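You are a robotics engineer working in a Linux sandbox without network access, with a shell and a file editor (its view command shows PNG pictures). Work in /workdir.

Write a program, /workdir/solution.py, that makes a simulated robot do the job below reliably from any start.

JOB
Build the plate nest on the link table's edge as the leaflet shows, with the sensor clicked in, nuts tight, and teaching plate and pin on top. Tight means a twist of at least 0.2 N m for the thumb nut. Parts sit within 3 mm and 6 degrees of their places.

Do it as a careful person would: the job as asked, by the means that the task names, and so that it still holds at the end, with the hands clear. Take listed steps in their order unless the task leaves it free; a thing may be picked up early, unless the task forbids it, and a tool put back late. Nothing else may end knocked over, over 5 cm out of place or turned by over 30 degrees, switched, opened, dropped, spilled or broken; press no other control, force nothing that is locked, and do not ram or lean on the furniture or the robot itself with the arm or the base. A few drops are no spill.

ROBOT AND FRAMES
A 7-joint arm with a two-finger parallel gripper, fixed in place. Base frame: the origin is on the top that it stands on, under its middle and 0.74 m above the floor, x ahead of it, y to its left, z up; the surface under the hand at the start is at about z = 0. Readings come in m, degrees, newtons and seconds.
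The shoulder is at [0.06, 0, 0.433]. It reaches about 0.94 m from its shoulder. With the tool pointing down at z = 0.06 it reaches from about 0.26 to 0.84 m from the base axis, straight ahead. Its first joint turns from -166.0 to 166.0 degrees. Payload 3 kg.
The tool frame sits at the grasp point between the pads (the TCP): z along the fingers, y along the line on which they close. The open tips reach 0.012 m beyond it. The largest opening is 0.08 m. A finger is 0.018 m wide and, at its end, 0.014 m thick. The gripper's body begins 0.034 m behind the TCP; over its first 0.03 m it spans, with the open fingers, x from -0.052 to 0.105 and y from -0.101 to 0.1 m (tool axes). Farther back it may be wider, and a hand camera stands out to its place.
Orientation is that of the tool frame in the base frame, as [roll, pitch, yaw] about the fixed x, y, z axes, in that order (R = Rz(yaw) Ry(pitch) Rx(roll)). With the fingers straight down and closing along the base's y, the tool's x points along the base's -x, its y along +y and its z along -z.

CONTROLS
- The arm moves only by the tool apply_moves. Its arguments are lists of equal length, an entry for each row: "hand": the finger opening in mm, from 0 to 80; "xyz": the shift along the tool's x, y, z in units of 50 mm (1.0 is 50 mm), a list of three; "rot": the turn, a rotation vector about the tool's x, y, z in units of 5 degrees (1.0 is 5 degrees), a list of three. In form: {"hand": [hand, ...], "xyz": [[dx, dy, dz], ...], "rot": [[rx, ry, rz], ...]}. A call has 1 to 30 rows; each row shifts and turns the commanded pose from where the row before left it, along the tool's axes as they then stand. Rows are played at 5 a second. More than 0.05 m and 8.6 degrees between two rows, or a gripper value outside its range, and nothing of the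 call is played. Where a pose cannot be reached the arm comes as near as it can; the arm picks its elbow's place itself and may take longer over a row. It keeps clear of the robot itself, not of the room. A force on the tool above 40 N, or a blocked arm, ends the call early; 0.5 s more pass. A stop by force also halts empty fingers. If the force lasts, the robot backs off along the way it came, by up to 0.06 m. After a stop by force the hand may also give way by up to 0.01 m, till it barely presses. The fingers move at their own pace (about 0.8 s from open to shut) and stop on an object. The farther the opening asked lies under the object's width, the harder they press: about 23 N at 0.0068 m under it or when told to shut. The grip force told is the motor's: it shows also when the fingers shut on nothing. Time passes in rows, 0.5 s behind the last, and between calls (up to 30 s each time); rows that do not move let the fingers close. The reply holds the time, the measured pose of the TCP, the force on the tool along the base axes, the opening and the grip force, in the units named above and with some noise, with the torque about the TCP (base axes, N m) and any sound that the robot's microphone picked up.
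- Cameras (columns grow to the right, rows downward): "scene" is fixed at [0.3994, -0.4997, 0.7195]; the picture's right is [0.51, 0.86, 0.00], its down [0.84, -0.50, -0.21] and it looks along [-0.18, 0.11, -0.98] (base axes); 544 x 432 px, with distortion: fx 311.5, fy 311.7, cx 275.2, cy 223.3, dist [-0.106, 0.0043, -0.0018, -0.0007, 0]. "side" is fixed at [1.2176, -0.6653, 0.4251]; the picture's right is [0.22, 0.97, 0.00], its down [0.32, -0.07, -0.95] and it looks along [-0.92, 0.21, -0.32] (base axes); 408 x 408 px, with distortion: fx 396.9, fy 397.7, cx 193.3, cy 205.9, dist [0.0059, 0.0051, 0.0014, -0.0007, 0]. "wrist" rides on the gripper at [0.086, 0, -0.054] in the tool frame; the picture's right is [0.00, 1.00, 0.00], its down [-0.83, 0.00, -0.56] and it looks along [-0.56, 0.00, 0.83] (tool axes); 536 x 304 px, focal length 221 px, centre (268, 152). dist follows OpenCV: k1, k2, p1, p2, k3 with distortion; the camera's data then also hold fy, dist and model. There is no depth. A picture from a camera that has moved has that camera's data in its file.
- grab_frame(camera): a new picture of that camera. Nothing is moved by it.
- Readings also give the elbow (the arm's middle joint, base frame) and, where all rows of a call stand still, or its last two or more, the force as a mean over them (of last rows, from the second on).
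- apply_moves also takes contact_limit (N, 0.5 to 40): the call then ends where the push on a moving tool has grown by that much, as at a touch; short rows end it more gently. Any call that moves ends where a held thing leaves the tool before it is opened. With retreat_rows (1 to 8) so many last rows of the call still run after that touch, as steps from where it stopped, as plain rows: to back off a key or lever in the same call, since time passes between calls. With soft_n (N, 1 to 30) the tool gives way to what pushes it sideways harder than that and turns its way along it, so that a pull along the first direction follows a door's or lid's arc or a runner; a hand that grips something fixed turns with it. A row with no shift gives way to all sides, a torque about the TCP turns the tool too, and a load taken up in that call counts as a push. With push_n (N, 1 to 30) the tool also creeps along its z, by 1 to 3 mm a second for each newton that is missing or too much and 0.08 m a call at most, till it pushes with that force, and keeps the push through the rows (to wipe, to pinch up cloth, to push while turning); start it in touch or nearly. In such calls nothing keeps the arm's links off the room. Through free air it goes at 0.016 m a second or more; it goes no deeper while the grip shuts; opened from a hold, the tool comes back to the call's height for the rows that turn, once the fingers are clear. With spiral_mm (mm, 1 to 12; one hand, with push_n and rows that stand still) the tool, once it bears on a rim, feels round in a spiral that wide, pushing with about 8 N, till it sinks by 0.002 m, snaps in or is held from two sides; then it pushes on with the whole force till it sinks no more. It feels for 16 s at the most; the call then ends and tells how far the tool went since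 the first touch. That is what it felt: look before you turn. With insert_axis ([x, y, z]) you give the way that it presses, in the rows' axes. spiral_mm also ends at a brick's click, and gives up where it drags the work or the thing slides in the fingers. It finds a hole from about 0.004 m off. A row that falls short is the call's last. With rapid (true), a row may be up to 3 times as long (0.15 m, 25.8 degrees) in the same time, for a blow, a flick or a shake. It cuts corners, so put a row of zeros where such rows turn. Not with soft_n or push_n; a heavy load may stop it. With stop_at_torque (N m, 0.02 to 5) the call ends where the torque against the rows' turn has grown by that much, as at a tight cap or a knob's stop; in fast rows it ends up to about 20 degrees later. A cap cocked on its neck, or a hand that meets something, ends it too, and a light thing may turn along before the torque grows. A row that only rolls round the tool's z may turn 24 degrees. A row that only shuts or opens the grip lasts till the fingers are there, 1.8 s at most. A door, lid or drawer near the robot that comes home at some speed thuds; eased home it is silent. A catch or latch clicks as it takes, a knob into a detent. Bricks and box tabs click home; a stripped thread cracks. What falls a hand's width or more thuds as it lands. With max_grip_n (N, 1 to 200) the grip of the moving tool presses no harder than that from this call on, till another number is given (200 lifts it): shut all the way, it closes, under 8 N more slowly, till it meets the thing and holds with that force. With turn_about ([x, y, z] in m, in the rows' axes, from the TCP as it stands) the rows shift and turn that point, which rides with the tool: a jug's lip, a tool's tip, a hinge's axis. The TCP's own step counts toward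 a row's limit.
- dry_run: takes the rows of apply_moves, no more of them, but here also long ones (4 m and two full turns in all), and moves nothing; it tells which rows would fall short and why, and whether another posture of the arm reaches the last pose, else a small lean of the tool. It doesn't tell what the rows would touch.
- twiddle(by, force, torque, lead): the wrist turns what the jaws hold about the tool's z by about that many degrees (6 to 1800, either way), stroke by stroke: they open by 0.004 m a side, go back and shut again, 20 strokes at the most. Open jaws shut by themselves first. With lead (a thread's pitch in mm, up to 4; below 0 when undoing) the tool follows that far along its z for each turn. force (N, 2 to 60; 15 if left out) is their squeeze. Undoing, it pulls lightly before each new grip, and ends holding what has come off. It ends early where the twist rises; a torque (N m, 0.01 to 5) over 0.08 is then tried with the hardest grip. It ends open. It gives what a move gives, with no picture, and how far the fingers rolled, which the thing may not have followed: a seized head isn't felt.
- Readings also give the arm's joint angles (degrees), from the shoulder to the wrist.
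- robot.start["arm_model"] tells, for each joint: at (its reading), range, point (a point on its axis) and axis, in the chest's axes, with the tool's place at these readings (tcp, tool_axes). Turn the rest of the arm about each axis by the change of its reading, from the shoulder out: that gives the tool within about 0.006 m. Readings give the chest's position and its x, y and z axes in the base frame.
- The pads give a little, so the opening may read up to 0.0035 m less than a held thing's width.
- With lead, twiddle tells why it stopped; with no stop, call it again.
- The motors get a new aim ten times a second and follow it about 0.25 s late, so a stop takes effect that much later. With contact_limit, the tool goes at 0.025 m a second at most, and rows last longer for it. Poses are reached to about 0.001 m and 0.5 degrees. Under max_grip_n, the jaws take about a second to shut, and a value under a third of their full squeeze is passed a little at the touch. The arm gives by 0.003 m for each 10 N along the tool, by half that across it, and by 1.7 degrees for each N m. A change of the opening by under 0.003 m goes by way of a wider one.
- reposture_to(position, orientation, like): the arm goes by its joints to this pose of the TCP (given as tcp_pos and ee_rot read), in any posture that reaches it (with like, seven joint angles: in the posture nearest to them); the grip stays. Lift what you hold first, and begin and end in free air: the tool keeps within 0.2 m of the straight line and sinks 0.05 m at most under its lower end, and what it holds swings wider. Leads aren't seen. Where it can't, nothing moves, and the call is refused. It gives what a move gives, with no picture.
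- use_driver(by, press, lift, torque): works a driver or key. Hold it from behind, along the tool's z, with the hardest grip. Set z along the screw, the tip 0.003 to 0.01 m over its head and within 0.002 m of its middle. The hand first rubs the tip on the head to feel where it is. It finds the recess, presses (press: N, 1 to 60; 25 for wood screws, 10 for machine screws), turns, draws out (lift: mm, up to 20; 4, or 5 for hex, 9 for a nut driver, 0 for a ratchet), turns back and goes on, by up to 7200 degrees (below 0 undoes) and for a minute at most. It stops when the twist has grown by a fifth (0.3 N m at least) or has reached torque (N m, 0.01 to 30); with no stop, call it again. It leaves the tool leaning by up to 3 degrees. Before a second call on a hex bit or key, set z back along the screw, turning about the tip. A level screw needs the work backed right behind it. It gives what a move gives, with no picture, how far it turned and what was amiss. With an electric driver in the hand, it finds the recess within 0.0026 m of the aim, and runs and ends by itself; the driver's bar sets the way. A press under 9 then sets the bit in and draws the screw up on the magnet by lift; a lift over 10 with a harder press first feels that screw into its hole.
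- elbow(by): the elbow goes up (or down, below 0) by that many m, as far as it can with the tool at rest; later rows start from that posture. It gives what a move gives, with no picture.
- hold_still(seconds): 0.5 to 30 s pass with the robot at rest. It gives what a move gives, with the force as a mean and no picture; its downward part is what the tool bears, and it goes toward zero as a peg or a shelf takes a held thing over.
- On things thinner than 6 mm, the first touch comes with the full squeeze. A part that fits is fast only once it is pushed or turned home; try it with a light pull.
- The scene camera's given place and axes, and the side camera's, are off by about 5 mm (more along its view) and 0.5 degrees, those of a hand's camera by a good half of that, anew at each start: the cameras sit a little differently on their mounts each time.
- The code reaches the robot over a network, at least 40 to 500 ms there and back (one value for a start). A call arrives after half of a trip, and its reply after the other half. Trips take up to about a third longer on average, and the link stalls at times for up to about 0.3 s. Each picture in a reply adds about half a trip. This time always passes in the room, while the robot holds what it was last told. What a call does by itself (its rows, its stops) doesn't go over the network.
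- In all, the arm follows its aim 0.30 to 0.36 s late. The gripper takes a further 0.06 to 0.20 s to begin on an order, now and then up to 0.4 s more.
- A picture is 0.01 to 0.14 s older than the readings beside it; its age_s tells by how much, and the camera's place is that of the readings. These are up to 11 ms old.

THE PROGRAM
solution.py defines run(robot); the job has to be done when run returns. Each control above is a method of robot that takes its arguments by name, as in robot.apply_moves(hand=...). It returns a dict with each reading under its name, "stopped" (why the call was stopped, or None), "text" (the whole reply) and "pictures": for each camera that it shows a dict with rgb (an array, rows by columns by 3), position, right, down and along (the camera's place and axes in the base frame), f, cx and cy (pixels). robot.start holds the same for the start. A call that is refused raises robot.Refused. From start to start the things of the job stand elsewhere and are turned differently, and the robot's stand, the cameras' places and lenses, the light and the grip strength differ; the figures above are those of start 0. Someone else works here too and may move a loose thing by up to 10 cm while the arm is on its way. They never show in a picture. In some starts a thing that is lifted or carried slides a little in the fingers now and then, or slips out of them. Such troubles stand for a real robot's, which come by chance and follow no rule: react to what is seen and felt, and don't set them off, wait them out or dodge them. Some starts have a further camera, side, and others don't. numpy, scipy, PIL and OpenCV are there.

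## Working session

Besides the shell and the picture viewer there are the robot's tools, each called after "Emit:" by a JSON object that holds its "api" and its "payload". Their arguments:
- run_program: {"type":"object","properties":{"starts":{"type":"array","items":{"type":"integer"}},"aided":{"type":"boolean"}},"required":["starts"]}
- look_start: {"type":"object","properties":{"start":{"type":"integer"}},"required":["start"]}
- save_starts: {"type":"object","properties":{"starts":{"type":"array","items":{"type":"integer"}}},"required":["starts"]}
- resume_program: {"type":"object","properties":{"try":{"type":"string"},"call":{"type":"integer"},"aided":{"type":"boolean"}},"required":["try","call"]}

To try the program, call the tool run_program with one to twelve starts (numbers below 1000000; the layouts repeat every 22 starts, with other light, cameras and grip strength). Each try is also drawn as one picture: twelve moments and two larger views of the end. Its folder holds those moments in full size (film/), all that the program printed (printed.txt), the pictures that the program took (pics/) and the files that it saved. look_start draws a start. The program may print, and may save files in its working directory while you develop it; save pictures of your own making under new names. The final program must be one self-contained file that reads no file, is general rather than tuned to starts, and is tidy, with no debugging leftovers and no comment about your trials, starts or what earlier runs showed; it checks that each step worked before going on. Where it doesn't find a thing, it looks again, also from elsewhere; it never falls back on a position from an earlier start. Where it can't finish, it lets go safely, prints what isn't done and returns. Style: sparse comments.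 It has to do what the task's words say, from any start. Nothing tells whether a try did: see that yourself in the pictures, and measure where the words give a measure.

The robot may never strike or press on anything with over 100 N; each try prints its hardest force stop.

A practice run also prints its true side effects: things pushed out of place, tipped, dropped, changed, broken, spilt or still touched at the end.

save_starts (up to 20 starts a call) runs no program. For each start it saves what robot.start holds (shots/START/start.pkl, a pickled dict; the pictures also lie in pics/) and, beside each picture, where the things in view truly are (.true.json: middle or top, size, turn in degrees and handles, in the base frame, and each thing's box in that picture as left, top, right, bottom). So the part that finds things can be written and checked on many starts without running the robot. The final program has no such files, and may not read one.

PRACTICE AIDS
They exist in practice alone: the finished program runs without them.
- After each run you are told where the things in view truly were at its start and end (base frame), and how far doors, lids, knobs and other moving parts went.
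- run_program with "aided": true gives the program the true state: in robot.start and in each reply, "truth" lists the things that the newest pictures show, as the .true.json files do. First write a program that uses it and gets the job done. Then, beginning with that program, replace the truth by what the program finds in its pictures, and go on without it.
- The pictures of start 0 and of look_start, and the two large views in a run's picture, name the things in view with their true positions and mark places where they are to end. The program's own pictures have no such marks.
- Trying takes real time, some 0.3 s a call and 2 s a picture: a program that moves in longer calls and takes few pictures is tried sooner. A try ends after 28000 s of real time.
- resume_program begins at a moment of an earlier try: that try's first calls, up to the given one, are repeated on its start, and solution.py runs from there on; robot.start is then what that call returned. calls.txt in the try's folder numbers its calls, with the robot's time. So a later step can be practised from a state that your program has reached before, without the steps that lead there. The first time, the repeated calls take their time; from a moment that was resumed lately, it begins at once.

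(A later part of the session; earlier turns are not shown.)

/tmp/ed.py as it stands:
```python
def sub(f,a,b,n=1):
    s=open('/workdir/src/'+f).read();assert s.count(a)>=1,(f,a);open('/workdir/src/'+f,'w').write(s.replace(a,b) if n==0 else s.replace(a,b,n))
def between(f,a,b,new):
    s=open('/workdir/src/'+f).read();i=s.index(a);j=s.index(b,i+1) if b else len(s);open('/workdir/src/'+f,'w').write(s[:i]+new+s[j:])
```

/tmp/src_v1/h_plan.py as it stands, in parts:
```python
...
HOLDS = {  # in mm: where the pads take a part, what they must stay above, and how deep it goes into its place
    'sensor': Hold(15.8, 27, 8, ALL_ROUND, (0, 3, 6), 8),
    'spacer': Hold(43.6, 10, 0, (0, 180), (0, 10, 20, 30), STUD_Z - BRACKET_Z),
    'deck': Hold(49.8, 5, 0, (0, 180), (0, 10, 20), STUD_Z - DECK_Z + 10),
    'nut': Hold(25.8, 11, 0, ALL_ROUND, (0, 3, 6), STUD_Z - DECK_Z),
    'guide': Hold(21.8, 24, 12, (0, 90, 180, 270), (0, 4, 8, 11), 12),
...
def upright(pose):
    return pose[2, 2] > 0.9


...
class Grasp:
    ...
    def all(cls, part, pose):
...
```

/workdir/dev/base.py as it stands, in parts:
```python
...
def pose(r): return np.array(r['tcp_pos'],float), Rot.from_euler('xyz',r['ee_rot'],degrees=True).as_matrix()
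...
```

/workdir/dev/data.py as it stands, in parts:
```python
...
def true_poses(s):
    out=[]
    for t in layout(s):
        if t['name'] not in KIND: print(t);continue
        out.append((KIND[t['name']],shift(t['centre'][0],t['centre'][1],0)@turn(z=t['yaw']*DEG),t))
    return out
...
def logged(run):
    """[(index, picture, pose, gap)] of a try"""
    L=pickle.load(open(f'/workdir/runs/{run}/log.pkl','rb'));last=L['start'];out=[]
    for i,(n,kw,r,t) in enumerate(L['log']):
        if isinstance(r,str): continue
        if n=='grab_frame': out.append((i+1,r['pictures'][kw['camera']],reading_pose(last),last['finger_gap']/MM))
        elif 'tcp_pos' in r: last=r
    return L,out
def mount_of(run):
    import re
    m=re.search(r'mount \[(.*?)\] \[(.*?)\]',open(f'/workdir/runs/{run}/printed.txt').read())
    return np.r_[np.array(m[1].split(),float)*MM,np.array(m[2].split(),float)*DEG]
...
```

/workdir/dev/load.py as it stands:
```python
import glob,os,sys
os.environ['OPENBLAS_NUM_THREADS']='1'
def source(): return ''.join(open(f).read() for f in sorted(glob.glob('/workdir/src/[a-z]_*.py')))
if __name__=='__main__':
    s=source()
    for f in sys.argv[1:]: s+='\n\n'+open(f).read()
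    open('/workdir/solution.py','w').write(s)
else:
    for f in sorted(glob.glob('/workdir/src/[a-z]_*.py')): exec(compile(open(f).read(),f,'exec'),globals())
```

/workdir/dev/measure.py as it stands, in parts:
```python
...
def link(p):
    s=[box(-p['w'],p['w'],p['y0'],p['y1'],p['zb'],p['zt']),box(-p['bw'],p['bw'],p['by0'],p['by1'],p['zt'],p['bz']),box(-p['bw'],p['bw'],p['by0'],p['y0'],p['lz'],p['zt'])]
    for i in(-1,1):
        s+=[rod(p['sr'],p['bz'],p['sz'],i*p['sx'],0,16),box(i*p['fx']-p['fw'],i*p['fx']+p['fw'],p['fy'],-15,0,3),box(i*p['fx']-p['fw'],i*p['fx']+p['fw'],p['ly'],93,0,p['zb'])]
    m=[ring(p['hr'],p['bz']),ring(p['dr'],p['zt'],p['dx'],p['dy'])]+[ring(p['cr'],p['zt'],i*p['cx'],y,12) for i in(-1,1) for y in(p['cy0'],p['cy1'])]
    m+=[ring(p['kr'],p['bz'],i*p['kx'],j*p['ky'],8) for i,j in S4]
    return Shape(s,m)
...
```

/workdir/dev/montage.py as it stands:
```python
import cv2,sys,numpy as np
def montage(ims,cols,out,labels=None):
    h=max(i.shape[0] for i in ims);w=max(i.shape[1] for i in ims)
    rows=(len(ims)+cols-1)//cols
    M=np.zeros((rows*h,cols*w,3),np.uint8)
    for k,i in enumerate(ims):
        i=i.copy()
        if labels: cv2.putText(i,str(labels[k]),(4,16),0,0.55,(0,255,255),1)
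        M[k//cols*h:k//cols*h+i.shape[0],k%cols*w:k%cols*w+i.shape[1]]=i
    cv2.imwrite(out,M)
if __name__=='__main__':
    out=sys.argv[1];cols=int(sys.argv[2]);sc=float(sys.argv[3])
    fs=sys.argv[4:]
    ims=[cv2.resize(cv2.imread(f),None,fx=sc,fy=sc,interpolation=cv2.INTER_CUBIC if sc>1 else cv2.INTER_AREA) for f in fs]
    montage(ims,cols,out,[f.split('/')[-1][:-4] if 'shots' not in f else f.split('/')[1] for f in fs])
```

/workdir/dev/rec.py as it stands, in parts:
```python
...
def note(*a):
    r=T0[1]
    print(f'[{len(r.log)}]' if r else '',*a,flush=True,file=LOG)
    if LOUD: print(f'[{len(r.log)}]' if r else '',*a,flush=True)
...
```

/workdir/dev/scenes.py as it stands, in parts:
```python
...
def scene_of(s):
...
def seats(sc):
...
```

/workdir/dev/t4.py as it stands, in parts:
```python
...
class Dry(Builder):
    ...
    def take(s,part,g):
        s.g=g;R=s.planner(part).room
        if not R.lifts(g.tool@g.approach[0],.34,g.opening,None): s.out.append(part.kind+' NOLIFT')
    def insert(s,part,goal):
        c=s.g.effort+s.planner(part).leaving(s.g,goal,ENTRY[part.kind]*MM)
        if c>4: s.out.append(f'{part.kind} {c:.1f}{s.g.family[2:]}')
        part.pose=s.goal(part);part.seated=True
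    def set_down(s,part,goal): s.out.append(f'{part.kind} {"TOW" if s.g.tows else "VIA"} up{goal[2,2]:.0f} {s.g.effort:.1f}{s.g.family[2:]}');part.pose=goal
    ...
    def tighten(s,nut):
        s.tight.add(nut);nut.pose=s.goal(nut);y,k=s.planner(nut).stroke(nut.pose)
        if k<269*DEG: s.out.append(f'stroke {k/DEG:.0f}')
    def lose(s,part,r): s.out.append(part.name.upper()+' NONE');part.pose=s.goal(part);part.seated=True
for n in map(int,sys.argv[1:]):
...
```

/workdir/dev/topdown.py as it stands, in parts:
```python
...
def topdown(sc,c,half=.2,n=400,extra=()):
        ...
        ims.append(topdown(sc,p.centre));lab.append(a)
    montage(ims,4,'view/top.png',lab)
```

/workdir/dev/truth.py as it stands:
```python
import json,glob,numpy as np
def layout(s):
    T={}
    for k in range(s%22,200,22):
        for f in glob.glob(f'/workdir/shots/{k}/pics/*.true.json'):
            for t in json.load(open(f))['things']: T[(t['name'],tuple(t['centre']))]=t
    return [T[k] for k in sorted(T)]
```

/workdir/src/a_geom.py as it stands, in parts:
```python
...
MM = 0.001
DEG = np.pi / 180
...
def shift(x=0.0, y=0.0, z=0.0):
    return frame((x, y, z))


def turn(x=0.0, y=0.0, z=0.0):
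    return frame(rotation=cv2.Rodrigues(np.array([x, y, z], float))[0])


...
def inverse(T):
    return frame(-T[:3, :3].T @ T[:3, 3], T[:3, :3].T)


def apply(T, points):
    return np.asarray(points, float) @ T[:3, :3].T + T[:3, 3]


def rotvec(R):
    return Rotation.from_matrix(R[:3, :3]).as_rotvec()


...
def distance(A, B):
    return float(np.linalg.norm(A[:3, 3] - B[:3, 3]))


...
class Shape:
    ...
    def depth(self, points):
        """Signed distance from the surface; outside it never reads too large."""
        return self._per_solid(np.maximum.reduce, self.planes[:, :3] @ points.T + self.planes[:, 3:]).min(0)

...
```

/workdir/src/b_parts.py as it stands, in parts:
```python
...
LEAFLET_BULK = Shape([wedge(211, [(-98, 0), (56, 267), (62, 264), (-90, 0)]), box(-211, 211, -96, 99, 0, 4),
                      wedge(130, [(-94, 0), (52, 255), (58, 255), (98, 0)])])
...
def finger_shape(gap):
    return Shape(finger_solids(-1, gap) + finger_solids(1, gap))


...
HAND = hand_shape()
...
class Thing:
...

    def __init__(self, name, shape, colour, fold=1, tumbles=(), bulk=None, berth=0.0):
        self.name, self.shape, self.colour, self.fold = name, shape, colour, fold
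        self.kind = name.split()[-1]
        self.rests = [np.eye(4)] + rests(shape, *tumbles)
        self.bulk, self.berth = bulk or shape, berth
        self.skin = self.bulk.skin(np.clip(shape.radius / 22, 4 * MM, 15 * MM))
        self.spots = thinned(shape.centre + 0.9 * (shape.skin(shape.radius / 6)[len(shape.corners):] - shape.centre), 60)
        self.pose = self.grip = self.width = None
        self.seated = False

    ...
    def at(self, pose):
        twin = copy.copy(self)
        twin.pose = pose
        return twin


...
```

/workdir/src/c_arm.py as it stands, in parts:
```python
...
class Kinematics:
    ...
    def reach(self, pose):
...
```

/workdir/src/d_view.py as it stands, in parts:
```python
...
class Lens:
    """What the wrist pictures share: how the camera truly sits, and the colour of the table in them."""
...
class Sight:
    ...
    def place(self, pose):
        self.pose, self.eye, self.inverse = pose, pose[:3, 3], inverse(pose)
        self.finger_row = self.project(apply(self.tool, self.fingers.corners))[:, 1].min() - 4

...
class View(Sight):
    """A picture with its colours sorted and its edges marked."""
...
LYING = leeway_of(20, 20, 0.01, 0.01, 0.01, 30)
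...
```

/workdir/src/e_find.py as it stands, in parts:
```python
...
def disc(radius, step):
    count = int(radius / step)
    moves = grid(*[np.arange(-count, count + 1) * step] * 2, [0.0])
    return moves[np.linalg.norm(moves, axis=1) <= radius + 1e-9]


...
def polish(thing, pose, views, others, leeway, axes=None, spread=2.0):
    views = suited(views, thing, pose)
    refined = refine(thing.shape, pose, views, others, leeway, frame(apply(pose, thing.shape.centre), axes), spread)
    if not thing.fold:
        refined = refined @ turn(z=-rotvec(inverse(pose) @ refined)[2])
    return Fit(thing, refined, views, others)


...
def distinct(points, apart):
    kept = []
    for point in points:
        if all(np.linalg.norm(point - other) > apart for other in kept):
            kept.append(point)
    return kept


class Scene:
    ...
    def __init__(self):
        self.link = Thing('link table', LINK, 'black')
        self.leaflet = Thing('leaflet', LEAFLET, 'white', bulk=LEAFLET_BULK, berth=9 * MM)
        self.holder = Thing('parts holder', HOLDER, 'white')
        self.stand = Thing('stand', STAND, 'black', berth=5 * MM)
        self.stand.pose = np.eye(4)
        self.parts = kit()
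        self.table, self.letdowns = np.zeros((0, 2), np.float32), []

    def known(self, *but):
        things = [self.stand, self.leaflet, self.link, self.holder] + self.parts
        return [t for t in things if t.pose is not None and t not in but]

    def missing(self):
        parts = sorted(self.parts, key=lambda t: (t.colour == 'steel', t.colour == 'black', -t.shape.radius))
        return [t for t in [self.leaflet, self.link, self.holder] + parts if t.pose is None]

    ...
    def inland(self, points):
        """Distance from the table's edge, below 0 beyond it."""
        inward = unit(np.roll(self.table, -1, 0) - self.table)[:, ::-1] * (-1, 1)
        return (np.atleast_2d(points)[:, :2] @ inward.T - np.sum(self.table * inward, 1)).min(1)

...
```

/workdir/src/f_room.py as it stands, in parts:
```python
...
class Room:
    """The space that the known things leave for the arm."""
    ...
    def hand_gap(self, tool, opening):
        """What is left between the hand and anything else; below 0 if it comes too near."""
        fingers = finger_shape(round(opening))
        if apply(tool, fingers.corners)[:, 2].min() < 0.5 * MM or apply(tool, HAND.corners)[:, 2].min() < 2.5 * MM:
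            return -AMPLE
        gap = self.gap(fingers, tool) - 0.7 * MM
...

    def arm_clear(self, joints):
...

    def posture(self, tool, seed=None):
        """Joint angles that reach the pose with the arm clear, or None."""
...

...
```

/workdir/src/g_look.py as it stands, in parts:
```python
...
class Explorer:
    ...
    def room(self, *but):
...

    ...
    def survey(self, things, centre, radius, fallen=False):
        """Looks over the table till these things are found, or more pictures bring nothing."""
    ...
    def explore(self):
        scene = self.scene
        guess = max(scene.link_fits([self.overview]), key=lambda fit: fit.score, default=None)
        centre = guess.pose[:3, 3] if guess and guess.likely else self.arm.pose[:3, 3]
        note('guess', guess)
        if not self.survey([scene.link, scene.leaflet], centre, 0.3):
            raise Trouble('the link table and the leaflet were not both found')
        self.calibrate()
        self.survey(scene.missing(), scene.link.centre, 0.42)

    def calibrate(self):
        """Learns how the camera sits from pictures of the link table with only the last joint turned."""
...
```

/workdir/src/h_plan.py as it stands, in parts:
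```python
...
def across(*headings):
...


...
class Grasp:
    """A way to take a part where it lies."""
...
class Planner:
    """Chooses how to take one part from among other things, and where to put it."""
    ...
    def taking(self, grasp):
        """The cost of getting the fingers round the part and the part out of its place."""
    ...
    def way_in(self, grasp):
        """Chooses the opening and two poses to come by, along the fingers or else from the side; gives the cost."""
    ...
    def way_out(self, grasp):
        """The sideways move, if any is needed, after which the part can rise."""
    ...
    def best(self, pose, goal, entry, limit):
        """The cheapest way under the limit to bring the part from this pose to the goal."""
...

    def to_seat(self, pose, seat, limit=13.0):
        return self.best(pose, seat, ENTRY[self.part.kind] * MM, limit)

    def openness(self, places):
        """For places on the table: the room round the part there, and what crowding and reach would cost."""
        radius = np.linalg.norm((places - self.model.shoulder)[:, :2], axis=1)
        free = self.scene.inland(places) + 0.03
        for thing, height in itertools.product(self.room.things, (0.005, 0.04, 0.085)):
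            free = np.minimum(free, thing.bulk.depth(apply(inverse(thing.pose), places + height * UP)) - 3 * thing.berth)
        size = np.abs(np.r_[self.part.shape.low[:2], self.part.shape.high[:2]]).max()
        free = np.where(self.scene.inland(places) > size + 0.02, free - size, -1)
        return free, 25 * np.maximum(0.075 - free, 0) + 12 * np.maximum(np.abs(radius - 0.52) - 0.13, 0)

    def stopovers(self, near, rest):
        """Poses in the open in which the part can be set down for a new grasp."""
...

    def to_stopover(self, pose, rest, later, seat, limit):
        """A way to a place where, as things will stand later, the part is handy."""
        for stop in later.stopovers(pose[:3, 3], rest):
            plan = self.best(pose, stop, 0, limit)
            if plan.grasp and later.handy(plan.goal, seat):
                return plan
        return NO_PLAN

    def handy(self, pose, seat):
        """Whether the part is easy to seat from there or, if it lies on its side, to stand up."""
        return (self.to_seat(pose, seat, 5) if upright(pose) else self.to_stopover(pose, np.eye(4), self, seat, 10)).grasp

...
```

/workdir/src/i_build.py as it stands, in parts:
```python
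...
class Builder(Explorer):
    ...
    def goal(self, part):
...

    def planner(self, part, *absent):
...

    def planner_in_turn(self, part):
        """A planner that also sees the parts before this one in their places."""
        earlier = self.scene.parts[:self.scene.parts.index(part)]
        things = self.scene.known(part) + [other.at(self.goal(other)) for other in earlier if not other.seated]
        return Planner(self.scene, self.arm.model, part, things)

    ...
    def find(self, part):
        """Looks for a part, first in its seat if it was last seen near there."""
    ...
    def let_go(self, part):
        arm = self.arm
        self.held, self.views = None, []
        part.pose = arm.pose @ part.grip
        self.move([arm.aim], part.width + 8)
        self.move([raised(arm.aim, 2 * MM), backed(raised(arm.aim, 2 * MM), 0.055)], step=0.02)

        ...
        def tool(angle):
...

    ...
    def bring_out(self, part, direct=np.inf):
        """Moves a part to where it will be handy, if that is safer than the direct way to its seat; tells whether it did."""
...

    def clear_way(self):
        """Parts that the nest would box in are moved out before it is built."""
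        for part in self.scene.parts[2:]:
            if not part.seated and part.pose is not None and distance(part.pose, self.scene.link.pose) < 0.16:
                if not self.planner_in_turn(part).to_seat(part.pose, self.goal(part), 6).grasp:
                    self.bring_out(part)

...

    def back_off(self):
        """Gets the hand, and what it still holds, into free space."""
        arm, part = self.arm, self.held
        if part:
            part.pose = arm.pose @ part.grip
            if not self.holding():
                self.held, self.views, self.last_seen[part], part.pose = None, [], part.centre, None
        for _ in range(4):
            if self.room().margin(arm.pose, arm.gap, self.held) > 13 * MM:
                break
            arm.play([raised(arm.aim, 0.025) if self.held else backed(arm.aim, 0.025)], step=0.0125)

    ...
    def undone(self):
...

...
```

```bash
cd /workdir && cat > dev/t7.py <<'E'
from scenes import *
import topdown,collections
from montage import montage
ims=[];lab=[]
for a in sys.argv[1:]:
    s,kind,*upto=a.split(':');sc,K=scene_of(int(s));S=seats(sc)
    p=[p for p in sc.parts if p.name.replace(' ','').startswith(kind)][0]
    for q in sc.parts[:int(upto[0]) if upto else None]:
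        if q is p: break
        q.pose=S[q]
    P=Planner(sc,K,p);R=P.room;why=collections.Counter();best=[]
    for g in Grasp.all(p,p.pose):
        gap=R.hand_gap(g.tool,g.width+5)
        if gap<0:
            w=min(R.things,key=lambda t:Room([t],K).hand_gap(g.tool,g.width+5));why['hand',w.name,g.tows]+=1;best.append((round(gap/MM,1),g.family[2:],g.tows,w.name,round(R.gap(finger_shape(round(g.width+5)),g.tool)/MM,1)));continue
        if HAND.depth(apply(g.grip,p.skin)).min()<3*MM: why['self']+=1;continue
        if R.posture(g.tool) is None: why['reach' if K.reach(g.tool) is None else 'arm']+=1;continue
        if P.way_in(g)==np.inf: why['in']+=1;continue
        if P.way_out(g) is None: why['out']+=1;continue
        why['ok']+=1;print('ok',g.family[2:],g.tows,round(g.cost+P.taking(g),1))
    print(a,p.pose[:3,3].round(3),apply(inverse(sc.link.pose),p.centre).round(3),dict(why));print(sorted(best,reverse=True)[:8])
    ims.append(topdown.topdown(sc,p.centre));lab.append(a)
montage(ims,4,'view/top.png',lab)
E
python3 dev/t7.py 11:secondn:0 11:secondn 14:third:0
```

```text
11:secondn:0 [ 0.163 -0.202  0.   ] [0.199 0.185 0.009] {('hand', 'leaflet', False): 747, ('hand', 'stand', False): 546, 'reach': 19, 'in': 4, 'out': 2, ('hand', 'link table', False): 2}
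[(np.float64(-0.0), (10, 0), False, 'leaflet', 20.0), (np.float64(-0.4), (5, 0), False, 'leaflet', 20.0), (np.float64(-0.8), (10, -6), False, 'stand', 20.0), (np.float64(-0.8), (5, 6), False, 'stand', 20.0), (np.float64(-0.8), (-5, -6), False, 'stand', 20.0), (np.float64(-2.6), (-10, 6), False, 'stand', 20.0), (np.float64(-2.8), (5, -3), False, 'leaflet', 20.0), (np.float64(-2.8), (0, 0), False, 'stand', 20.0)]
11:secondn [ 0.163 -0.202  0.   ] [0.199 0.185 0.009] {('hand', 'leaflet', False): 747, ('hand', 'stand', False): 546, 'reach': 19, 'in': 4, 'out': 2, ('hand', 'link table', False): 2}
[(np.float64(-0.0), (10, 0), False, 'leaflet', 20.0), (np.float64(-0.4), (5, 0), False, 'leaflet', 20.0), (np.float64(-0.8), (10, -6), False, 'stand', 20.0), (np.float64(-0.8), (5, 6), False, 'stand', 20.0), (np.float64(-0.8), (-5, -6), False, 'stand', 20.0), (np.float64(-2.6), (-10, 6), False, 'stand', 20.0), (np.float64(-2.8), (5, -3), False, 'leaflet', 20.0), (np.float64(-2.8), (0, 0), False, 'stand', 20.0)]
14:third:0 [0.412 0.259 0.011] [0.135 0.062 0.011] {('hand', 'link table', False): 118, ('hand', 'pin', False): 22, ('hand', 'link table', True): 31, ('hand', 'pin', True): 29}
[(np.float64(-0.1), (30, 3), True, 'pin', np.float64(0.6)), (np.float64(-0.2), (20, 3), True, 'pin', np.float64(0.5)), (np.float64(-0.2), (-20, -3), True, 'pin', np.float64(0.5)), (np.float64(-0.3), (10, 0), True, 'pin', np.float64(0.4)), (np.float64(-0.3), (-10, 0), True, 'pin', np.float64(0.4)), (np.float64(-0.6), (38, 3), True, 'pin', np.float64(0.1)), (np.float64(-0.7), (-34, -3), True, 'pin', np.float64(-0.0)), (np.float64(-0.8), (45, -3), True, 'pin', np.float64(5.4))]
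```

View /workdir/view/top.png

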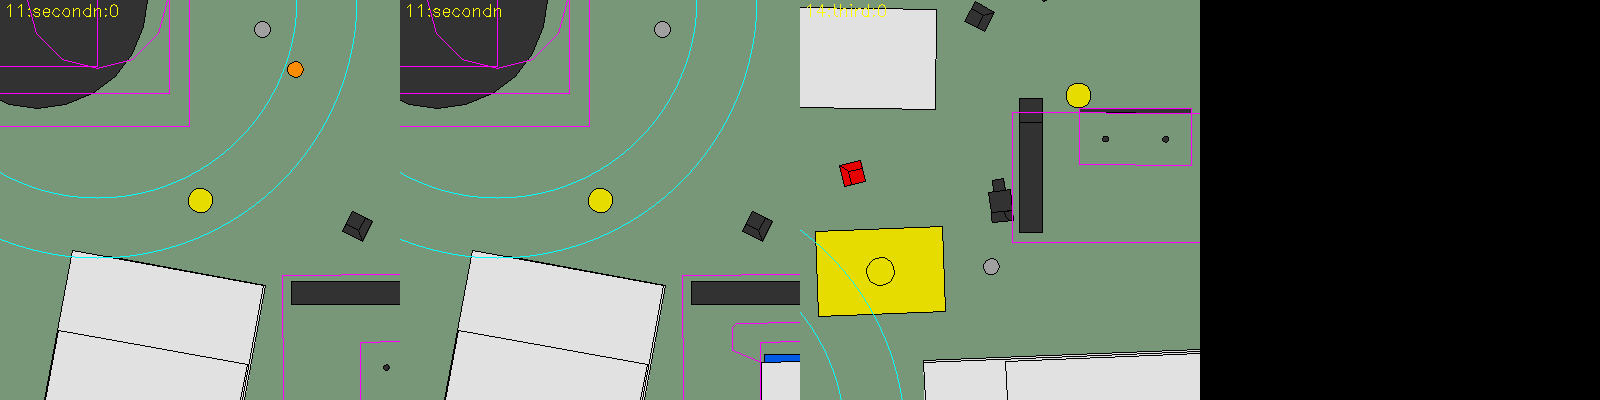

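```bash
cd /workdir && cat > dev/t13.py <<'E'
from scenes import *
import collections
sc,K=scene_of(11);p=sc.parts[4];P=Planner(sc,K,p);R=P.room;H=HOLDS['nut'];out=[]
t0=time.time()
for h in range(0,360,5):
  for pitch in range(-30,46,5):
    for aside in (-6,0,6):
        g=Grasp(p,p.pose,H,across(h)[0],pitch,aside)
        gap=R.hand_gap(g.tool,g.width+5)
        if gap>-.006:
            q=K.reach(g.tool)
            w='reach' if q is None else 'arm' if not R.arm_clear(q) else 'hand' if gap<0 else 'in' if P.way_in(g)==np.inf else 'out' if P.way_out(g) is None else f'OK {P.taking(g)+g.cost:.1f}'
            out.append((round(gap/MM,1),round(np.degrees(np.arctan2(g.tool[1,0],g.tool[0,0]))),pitch,aside,w,None if q is None else np.degrees(q).round().tolist()))
for o in sorted(out,key=lambda o:-o[0]):
    if o[4]!='reach' and o[0]>-1: print(o)
print(collections.Counter(o[4][:2] for o in out),time.time()-t0)
print([o[:4] for o in sorted(out,key=lambda o:-o[0]) if o[4]=='reach'][:30])
E
python3 dev/t13.py | sed 's/np.float64//g'
```

```text
((3.3), 75, 5, 6, 'out', [-68.0, 45.0, 1.0, 167.0, -5.0, -28.0, 43.0])
((1.7), 80, 5, 6, 'out', [-67.0, 45.0, 1.0, 167.0, -5.0, -28.0, 38.0])
((0.8), 70, 5, 6, 'out', [-68.0, 46.0, 1.0, 167.0, -6.0, -29.0, 48.0])
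((0.1), 65, 5, 0, 'in', [-70.0, 45.0, 1.0, 166.0, -6.0, -28.0, 51.0])
((0.1), -115, -5, 0, 'in', [-70.0, 45.0, 1.0, 166.0, -6.0, -28.0, -129.0])
((-0.4), 80, 5, 0, 'hand', [-68.0, 45.0, 1.0, 166.0, -5.0, -27.0, 37.0])
Counter({'re': 89, 'ha': 9, 'ar': 5, 'ou': 3, 'in': 2}) 8.241709232330322
[((4.8), 75, -5, -6), ((4.7), 75, 0, 0), ((3.9), 75, 0, 6), ((3.6), 70, -5, -6), ((3.2), 70, 0, 0), ((2.4), 75, -5, 0), ((2.3), 80, -10, 0), ((2.3), 80, 0, 6), ((1.7), 80, -10, -6), ((1.7), 80, -5, -6), ((1.7), 80, -5, 0), ((1.7), 80, -5, 6), ((1.7), 80, 0, 0), ((1.2), 80, 0, -6), ((1.1), -55, 15, 6), ((0.6), -115, 0, 6), ((0.3), 65, 0, -6), ((0.1), 70, 0, 6), ((0.1), 80, -15, -6), ((-0.0), -55, 10, 0), ((-0.0), 75, -5, 6), ((-0.1), -55, 15, 0), ((-0.1), 75, -10, -6), ((-0.3), -50, 15, 0), ((-0.4), -50, 15, 6), ((-0.8), -55, 10, -6), ((-0.8), 65, 5, 6), ((-0.8), -115, -5, -6), ((-0.9), 75, 0, -6), ((-1.5), -60, 15, 6)]
```

```bash
cd /workdir && cat > dev/t14.py <<'E'
from scenes import *
E=[]
for s in range(22):
    d=sorted(glob.glob(f'/workdir/runs/01[012]_start{s}'))[-1];po=pickle.load(open(d+'/poses.pkl','rb'))
    T=[x for x in true_poses(s) if x[0]=='leaflet'][0][1];D=inverse(T)@po['leaflet']
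    E.append(np.r_[D[:2,3]/MM,(rotvec(D)[2]/DEG+45)%90-45])
print(np.round(E,1).T)
for lb,sb in((9,5),(6,5),(6,3),(4,2)):
    sc,K=scene_of(11);sc.leaflet.berth=lb*MM;sc.stand.berth=sb*MM;p=sc.parts[4];S=seats(sc)
    P=Planner(sc,K,p);pl=P.to_seat(p.pose,S[p]);print(lb,sb,pl.cost,pl.grasp and (pl.grasp.family,pl.grasp.exit,pl.grasp.approach[0][:3,3]))
E
python3 dev/t14.py
```

```text
Traceback (most recent call last):
  File "/workdir/dev/t14.py", line 5, in <module>
    T=[x for x in true_poses(s) if x[0]=='leaflet'][0][1];D=inverse(T)@po['leaflet']
      ~~~~~~~~~~~~~~~~~~~~~~~~~~~~~~~~~~~~~~~~~~~~~^^^
IndexError: list index out of range
```

```bash
cd /workdir && sed -i "s/    T=\[x for x in true_poses(s) if x\[0\]=='leaflet'\]\[0\]\[1\];D/    T=[x for x in true_poses(s) if x[0]=='leaflet']\n    if not T: continue\n    T=T[0][1];D/" dev/t14.py && python3 dev/t14.py
```

```text
[[ 1.3  4.7 -0.1 -5.2  5.6 -6.3  3.8 -2.5  0.1 -2.5 -6.6  3.5  1.2  0.5  2.5  1.7  3.1]
 [-0.4 -4.1 -2.8 -8.5 -2.  -3.5 -3.9 -0.3 -2.8  1.9 -1.5 -0.9  3.6 -0.9 -2.8 -1.8 -2.2]
 [-0.1 -0.8  0.5 -0.5 -0.2  0.3 -0.   0.2  0.1  0.6  0.5 -0.1  0.2  0.3  0.4  0.1 -0.1]]
9 5 inf None
6 5 7.16438415911097 (((0, 0, 11), (), 5, 0), array([0.048, 0.   , 0.   ]), array([ 0.01431449,  0.04924039, -0.06399593]))
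6 3 6.647396771836554 (((0, 0, 11), (), 5, 0), array([0.048, 0.   , 0.   ]), array([ 0.01431449,  0.04924039, -0.06399593]))
4 2 5.808488219921096 (((0, 0, 11), (), 5, 0), array([0.048, 0.   , 0.   ]), array([ 0.01431449,  0.04924039, -0.06399593]))
```

```bash
cd /workdir && cat > dev/t14.py <<'E'
from scenes import *
E=[];F=[]
for s in range(22):
    d=sorted(glob.glob(f'/workdir/runs/01[012]_start{s}'))[-1];po=pickle.load(open(d+'/poses.pkl','rb'));run=d.split('/')[-1]
    T=[x for x in true_poses(s) if x[0]=='leaflet']
    if not T: continue
    T=T[0][1];sc,K=scene_of(s);lens=Lens();lens.mount=mount_of(run);V=[View(p,lens,t,g) for i,p,t,g in logged(run)[1]]
    f=polish(sc.leaflet,po['leaflet'],V,sc.known(sc.leaflet),LYING,spread=4)
    for L,X in((E,po['leaflet']),(F,f.pose)):
        D=inverse(T)@X;L.append(np.r_[s,D[:2,3]/MM,(rotvec(D)[2]/DEG+45)%90-45,f.edge])
print(np.round(E,1).T);print(np.round(F,1).T)
E
python3 dev/t14.py
```

```text
Traceback (most recent call last):
  File "/workdir/dev/t14.py", line 7, in <module>
    T=T[0][1];sc,K=scene_of(s);lens=Lens();lens.mount=mount_of(run);V=[View(p,lens,t,g) for i,p,t,g in logged(run)[1]]
                                                      ~~~~~~~~^^^^^
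  File "/workdir/dev/data.py", line 24, in mount_of
    return np.r_[np.array(m[1].split(),float)*MM,np.array(m[2].split(),float)*DEG]
                          ~^^^
TypeError: 'NoneType' object is not subscriptable
```

```bash
cd /workdir && sed -i "s#open(f'/workdir/runs/{run}/printed.txt').read())#''.join(open(f).read() for f in glob.glob(f'/workdir/runs/{run}/*.txt')))#" dev/data.py && python3 dev/t14.py
```

```text
[[ 1.   2.   3.   4.   5.   7.   8.   9.  10.  11.  12.  13.  14.  15.  16.  17.  19. ]
 [ 1.3  4.7 -0.1 -5.2  5.6 -6.3  3.8 -2.5  0.1 -2.5 -6.6  3.5  1.2  0.5  2.5  1.7  3.1]
 [-0.4 -4.1 -2.8 -8.5 -2.  -3.5 -3.9 -0.3 -2.8  1.9 -1.5 -0.9  3.6 -0.9 -2.8 -1.8 -2.2]
 [-0.1 -0.8  0.5 -0.5 -0.2  0.3 -0.   0.2  0.1  0.6  0.5 -0.1  0.2  0.3  0.4  0.1 -0.1]
 [ 0.4  0.2  0.5  0.3  0.2  0.5  0.4  0.3  0.4  0.3  0.3  0.4  0.2  0.4  0.3  0.3  0.2]]
[[ 1.   2.   3.   4.   5.   7.   8.   9.  10.  11.  12.  13.  14.  15.  16.  17.  19. ]
 [-0.2 -0.9  0.8  0.6  1.   0.2  0.2 -0.8 -0.4 -0.5 -8.6  0.7 -0.5  0.5  1.4  0.7 -0.9]
 [-0.4 -3.3  0.4 -5.2 -1.8 -3.5 -3.7 -0.  -1.5 -0.2 -0.8 -2.9  2.1 -1.  -1.3 -0.7 -1.9]
 [-0.5 -1.   0.7 -0.4  0.2  0.5 -0.1 -0.   0.   0.5  0.5 -0.4 -0.2  0.3  0.2 -0.3  0.2]
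 [ 0.4  0.2  0.5  0.3  0.2  0.5  0.4  0.3  0.4  0.3  0.3  0.4  0.2  0.4  0.3  0.3  0.2]]
```

```bash
cd /workdir && python3 - <<'E'
exec(open('/tmp/ed.py').read())
sub('b_parts.py',"tumbles=(), bulk=None, berth=0.0):","tumbles=(), bulk=None):")
sub('b_parts.py',"self.bulk, self.berth = bulk or shape, berth","self.bulk, self.berth = bulk or shape, 0.0")
sub('e_find.py',"bulk=LEAFLET_BULK, berth=9 * MM)","bulk=LEAFLET_BULK)")
sub('e_find.py',"'black', berth=5 * MM)","'black')")
sub('e_find.py',"""self.table, self.letdowns = np.zeros((0, 2), np.float32), []
""","""self.table, self.letdowns = np.zeros((0, 2), np.float32), []
        self.give_berth(wide=True)

    def give_berth(self, wide):
        self.wide, self.leaflet.berth, self.stand.berth = (True, 8 * MM, 5 * MM) if wide else (False, 3 * MM, 2 * MM)
""")
sub('g_look.py',"""        self.survey(scene.missing(), scene.link.centre, 0.42)
""","""        self.survey(scene.missing(), scene.link.centre, 0.42)
        scene.leaflet.pose = polish(scene.leaflet, scene.leaflet.pose, self.views, scene.known(scene.leaflet), LYING, spread=4).pose
""")
sub('h_plan.py',"    def to_seat(self",'''    def takes(self, pose):
        return any(self.taking(grasp) < 9 for grasp in Grasp.all(self.part, pose))

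    def to_seat(self''')
f='i_build.py'
sub(f,"""        self.held, self.views = None, []
        part.pose = arm.pose @ part.grip
""","""        self.held, self.views = None, []
        self.scene.give_berth(wide=True)
        part.pose = arm.pose @ part.grip
""")
between(f,"    def clear_way","    def back_off",'''    def make_room(self, part):
        """Moves a loose neighbour that keeps the hand from a part; tells whether it did."""
        loose = [t for t in self.scene.known(part) if t in self.scene.parts and not t.seated and distance(t.pose, part.pose) < 0.15]
        loose.sort(key=lambda other: distance(other.pose, part.pose))
        return any(self.planner(part, other).takes(part.pose) and self.bring_out(other) for other in loose[:3])

    def clear_way(self):
        """Parts that the nest would box in are moved out before it is built."""
        for part in self.scene.parts[2:]:
            if not part.seated and part.pose is not None and distance(part.pose, self.scene.link.pose) < 0.16:
                if not self.planner_in_turn(part).to_seat(part.pose, self.goal(part), 6).grasp and not self.bring_out(part):
                    if self.make_room(part):
                        self.bring_out(part)

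    def advance(self, part):
        """One step towards having the part in its place."""
        if part.seated:
            return self.tighten(part)
        if part.pose is None:
            self.find(part)
        plan = self.planner(part).to_seat(part.pose, self.goal(part))
        note('PLAN', part, round(plan.cost, 1), plan.grasp and plan.grasp.family[2:])
        if plan.cost > 7 and self.bring_out(part, plan.cost):
            return None
        if plan.grasp:
            self.take(part, plan.grasp)
            return self.insert(part, plan.goal)
        if self.make_room(part):
            return None
        if self.scene.wide:
            return self.scene.give_berth(wide=False)
        self.scene.letdowns.append((part.kind, part.centre))
        return self.lose(part, 'cannot be reached')

''')
E
sed -i "s/part.pose=s.goal(part);part.seated=True\$/part.pose=s.goal(part);part.seated=True;s.scene.give_berth(True)/" dev/t4.py
(python3 dev/t4.py 14 > /tmp/t4a.txt 2>&1 &  python3 dev/t4.py 11 > /tmp/t4b.txt 2>&1; wait); cat /tmp/t4a.txt /tmp/t4b.txt
```

```text
14 103s nut VIA up1 2.4(20, 0); pin VIA up1 0.3(0, 0); guide TOW up0 6.7(10, -3); |; deck SLIDE [-50.  88.] lean 24; deck 4.5(-20, 10); guide VIA up1 2.4(-34, 0)
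11 46s |; nut 8.5(5, 0); guide 5.4(30, -4)
```

```bash
cd /workdir && cat > dev/t15.py <<'E'
import sys;sys.argv=sys.argv[:1]
exec(open('dev/t4.py').read())
sc,K=scene_of(14);b=Dry(sc,K);b.clear_way()
for i in range(2): b.advance(b.undone()[0])
d=b.undone()[0];print(d,b.out);now,later=b.planner(d),b.planner_in_turn(d)
for st in later.stopovers(d.pose[:3,3],np.eye(4)):
    pl=now.best(d.pose,st,0,14);print(st[:2,3],round(rotvec(st)[2]/DEG),round(pl.cost,1),round(later.to_seat(st,b.goal(d),13).cost,1))
import topdown;cv2.imwrite('view/top.png',topdown.topdown(sc,np.array([.45,.1]),.55,700))
E
python3 dev/t15.py
```

```text
deck ['nut VIA up1 2.4(20, 0)', 'pin VIA up1 0.3(0, 0)', 'guide TOW up0 6.7(10, -3)']
```

View /workdir/view/top.png

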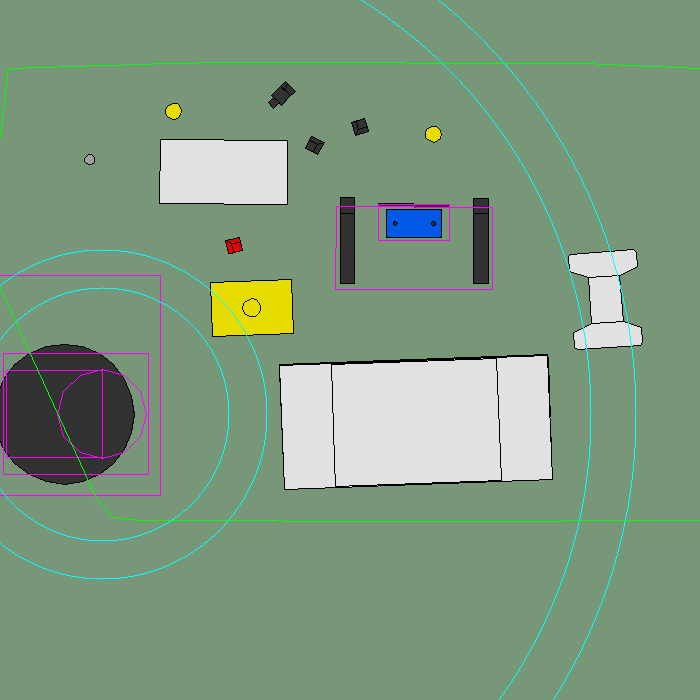

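```bash
cd /workdir && python3 - <<'E'
exec(open('/tmp/ed.py').read())
between('h_plan.py',"        size = np.abs(np.r_[self.part.shape.low","    def to_stopover",'''        size = self.part.shape.high[:2].min()
        free = np.where(self.scene.inland(places) > self.part.shape.radius + 0.02, free - size, -1)
        return free, 25 * np.maximum(0.08 - free, 0) + 12 * np.maximum(np.abs(radius - 0.52) - 0.13, 0)

    def stopovers(self, near, rest):
        """Poses in the open in which the part can be set down for a new grasp."""
        places = disc(0.78, 0.02) + self.model.shoulder * (1, 1, 0)
        free, cost = self.openness(places)
        cost = cost + 2 * np.linalg.norm(places - near, axis=1)
        spots = distinct(places[free > 0.015][np.argsort(cost[free > 0.015])][:250], 0.06)[:6]
        count = 1 if upright(rest) and not self.part.fold else 8 // max(self.part.fold, 1)
        stops = [shift(*spot) @ turn(z=i * np.pi / 4) @ rest for spot in spots for i in range(count)]
        return (stop for stop in stops if self.room.gap(self.part.shape, stop) > 12 * MM)

''')
sub('h_plan.py',"self.to_seat(pose, seat, 5) if","self.to_seat(pose, seat, 5.5) if")
f='i_build.py'
between(f,"    def planner_in_turn","    def lose",'''    def planner_in_turn(self, part, tidied=False):
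        """A planner that sees the parts before this one in their places; unless tidied, also where they lie now."""
        earlier = [other for other in self.scene.parts[:self.scene.parts.index(part)] if not other.seated]
        things = self.scene.known(part, *earlier * tidied) + [other.at(self.goal(other)) for other in earlier]
        return Planner(self.scene, self.arm.model, part, things)

''')
between(f,"    def clear_way","    def advance",'''    def clear_way(self):
        """Parts that would be hard to take in their turn are moved out before the nest stands in the way."""
        for part in self.scene.parts[2:]:
            if part.pose is not None and not part.seated:
                direct = self.planner_in_turn(part, tidied=True).to_seat(part.pose, self.goal(part)).cost
                if direct > 6.5 and not self.bring_out(part, direct) and direct == np.inf and self.make_room(part):
                    self.bring_out(part)

''')
E
(python3 dev/t4.py 0 4 9 14 1 2 3 5 6 7 8 > /tmp/t4a.txt 2>&1 &  python3 dev/t4.py 18 20 11 10 12 13 15 16 17 19 21 > /tmp/t4b.txt 2>&1; wait); cat /tmp/t4a.txt /tmp/t4b.txt
```

```text
0 25s deck TOW up1 4.5(10, 0); nut VIA up1 3.3(20, -3); |
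4 26s |; spacer 6.0(0, 30)
9 56s |; spacer SLIDE [-125.    0.] lean 24; deck 4.5(10, -20)
14 97s deck TOW up1 4.1(0, 0); nut VIA up1 2.4(20, 0); pin VIA up1 0.3(0, 0); guide TOW up0 6.7(-10, 3); |; guide VIA up1 2.4(-34, 0)
1 63s guide VIA up1 3.1(-10, 11); |; sensor 5.2(30, -3)
2 43s |
3 21s guide VIA up1 1.3(20, 0); |; guide 5.2(-30, 8)
5 60s |; nut 4.3(30, 0)
6 84s |; spacer 4.4(-20, 30)
7 61s pin VIA up1 2.1(5, -3); |
8 29s |
18 60s deck TOW up1 2.8(0, 0); |
20 27s deck TOW up1 3.9(5, 0); |; guide 5.6(20, -8)
11 75s |; nut 8.5(5, 0); guide 5.4(30, -4)
10 40s nut VIA up1 2.7(0, 3); |
12 33s guide VIA up1 2.3(10, -4); |
13 74s |; pin 4.0(30, 0)
15 54s guide VIA up1 3.0(10, -8); |
16 81s nut VIA up1 1.6(20, 0); |
17 56s |; guide 5.4(20, -11); plate 5.2(30, 0)
19 36s |
21 25s guide VIA up1 1.9(10, -4); |
```

```bash
cd /workdir && python3 dev/load.py dev/rec.py && python3 -c "import solution" && rm -f notes.txt && mkdir -p bak && cp -r src bak/src_018
```

```text
(no output)
```

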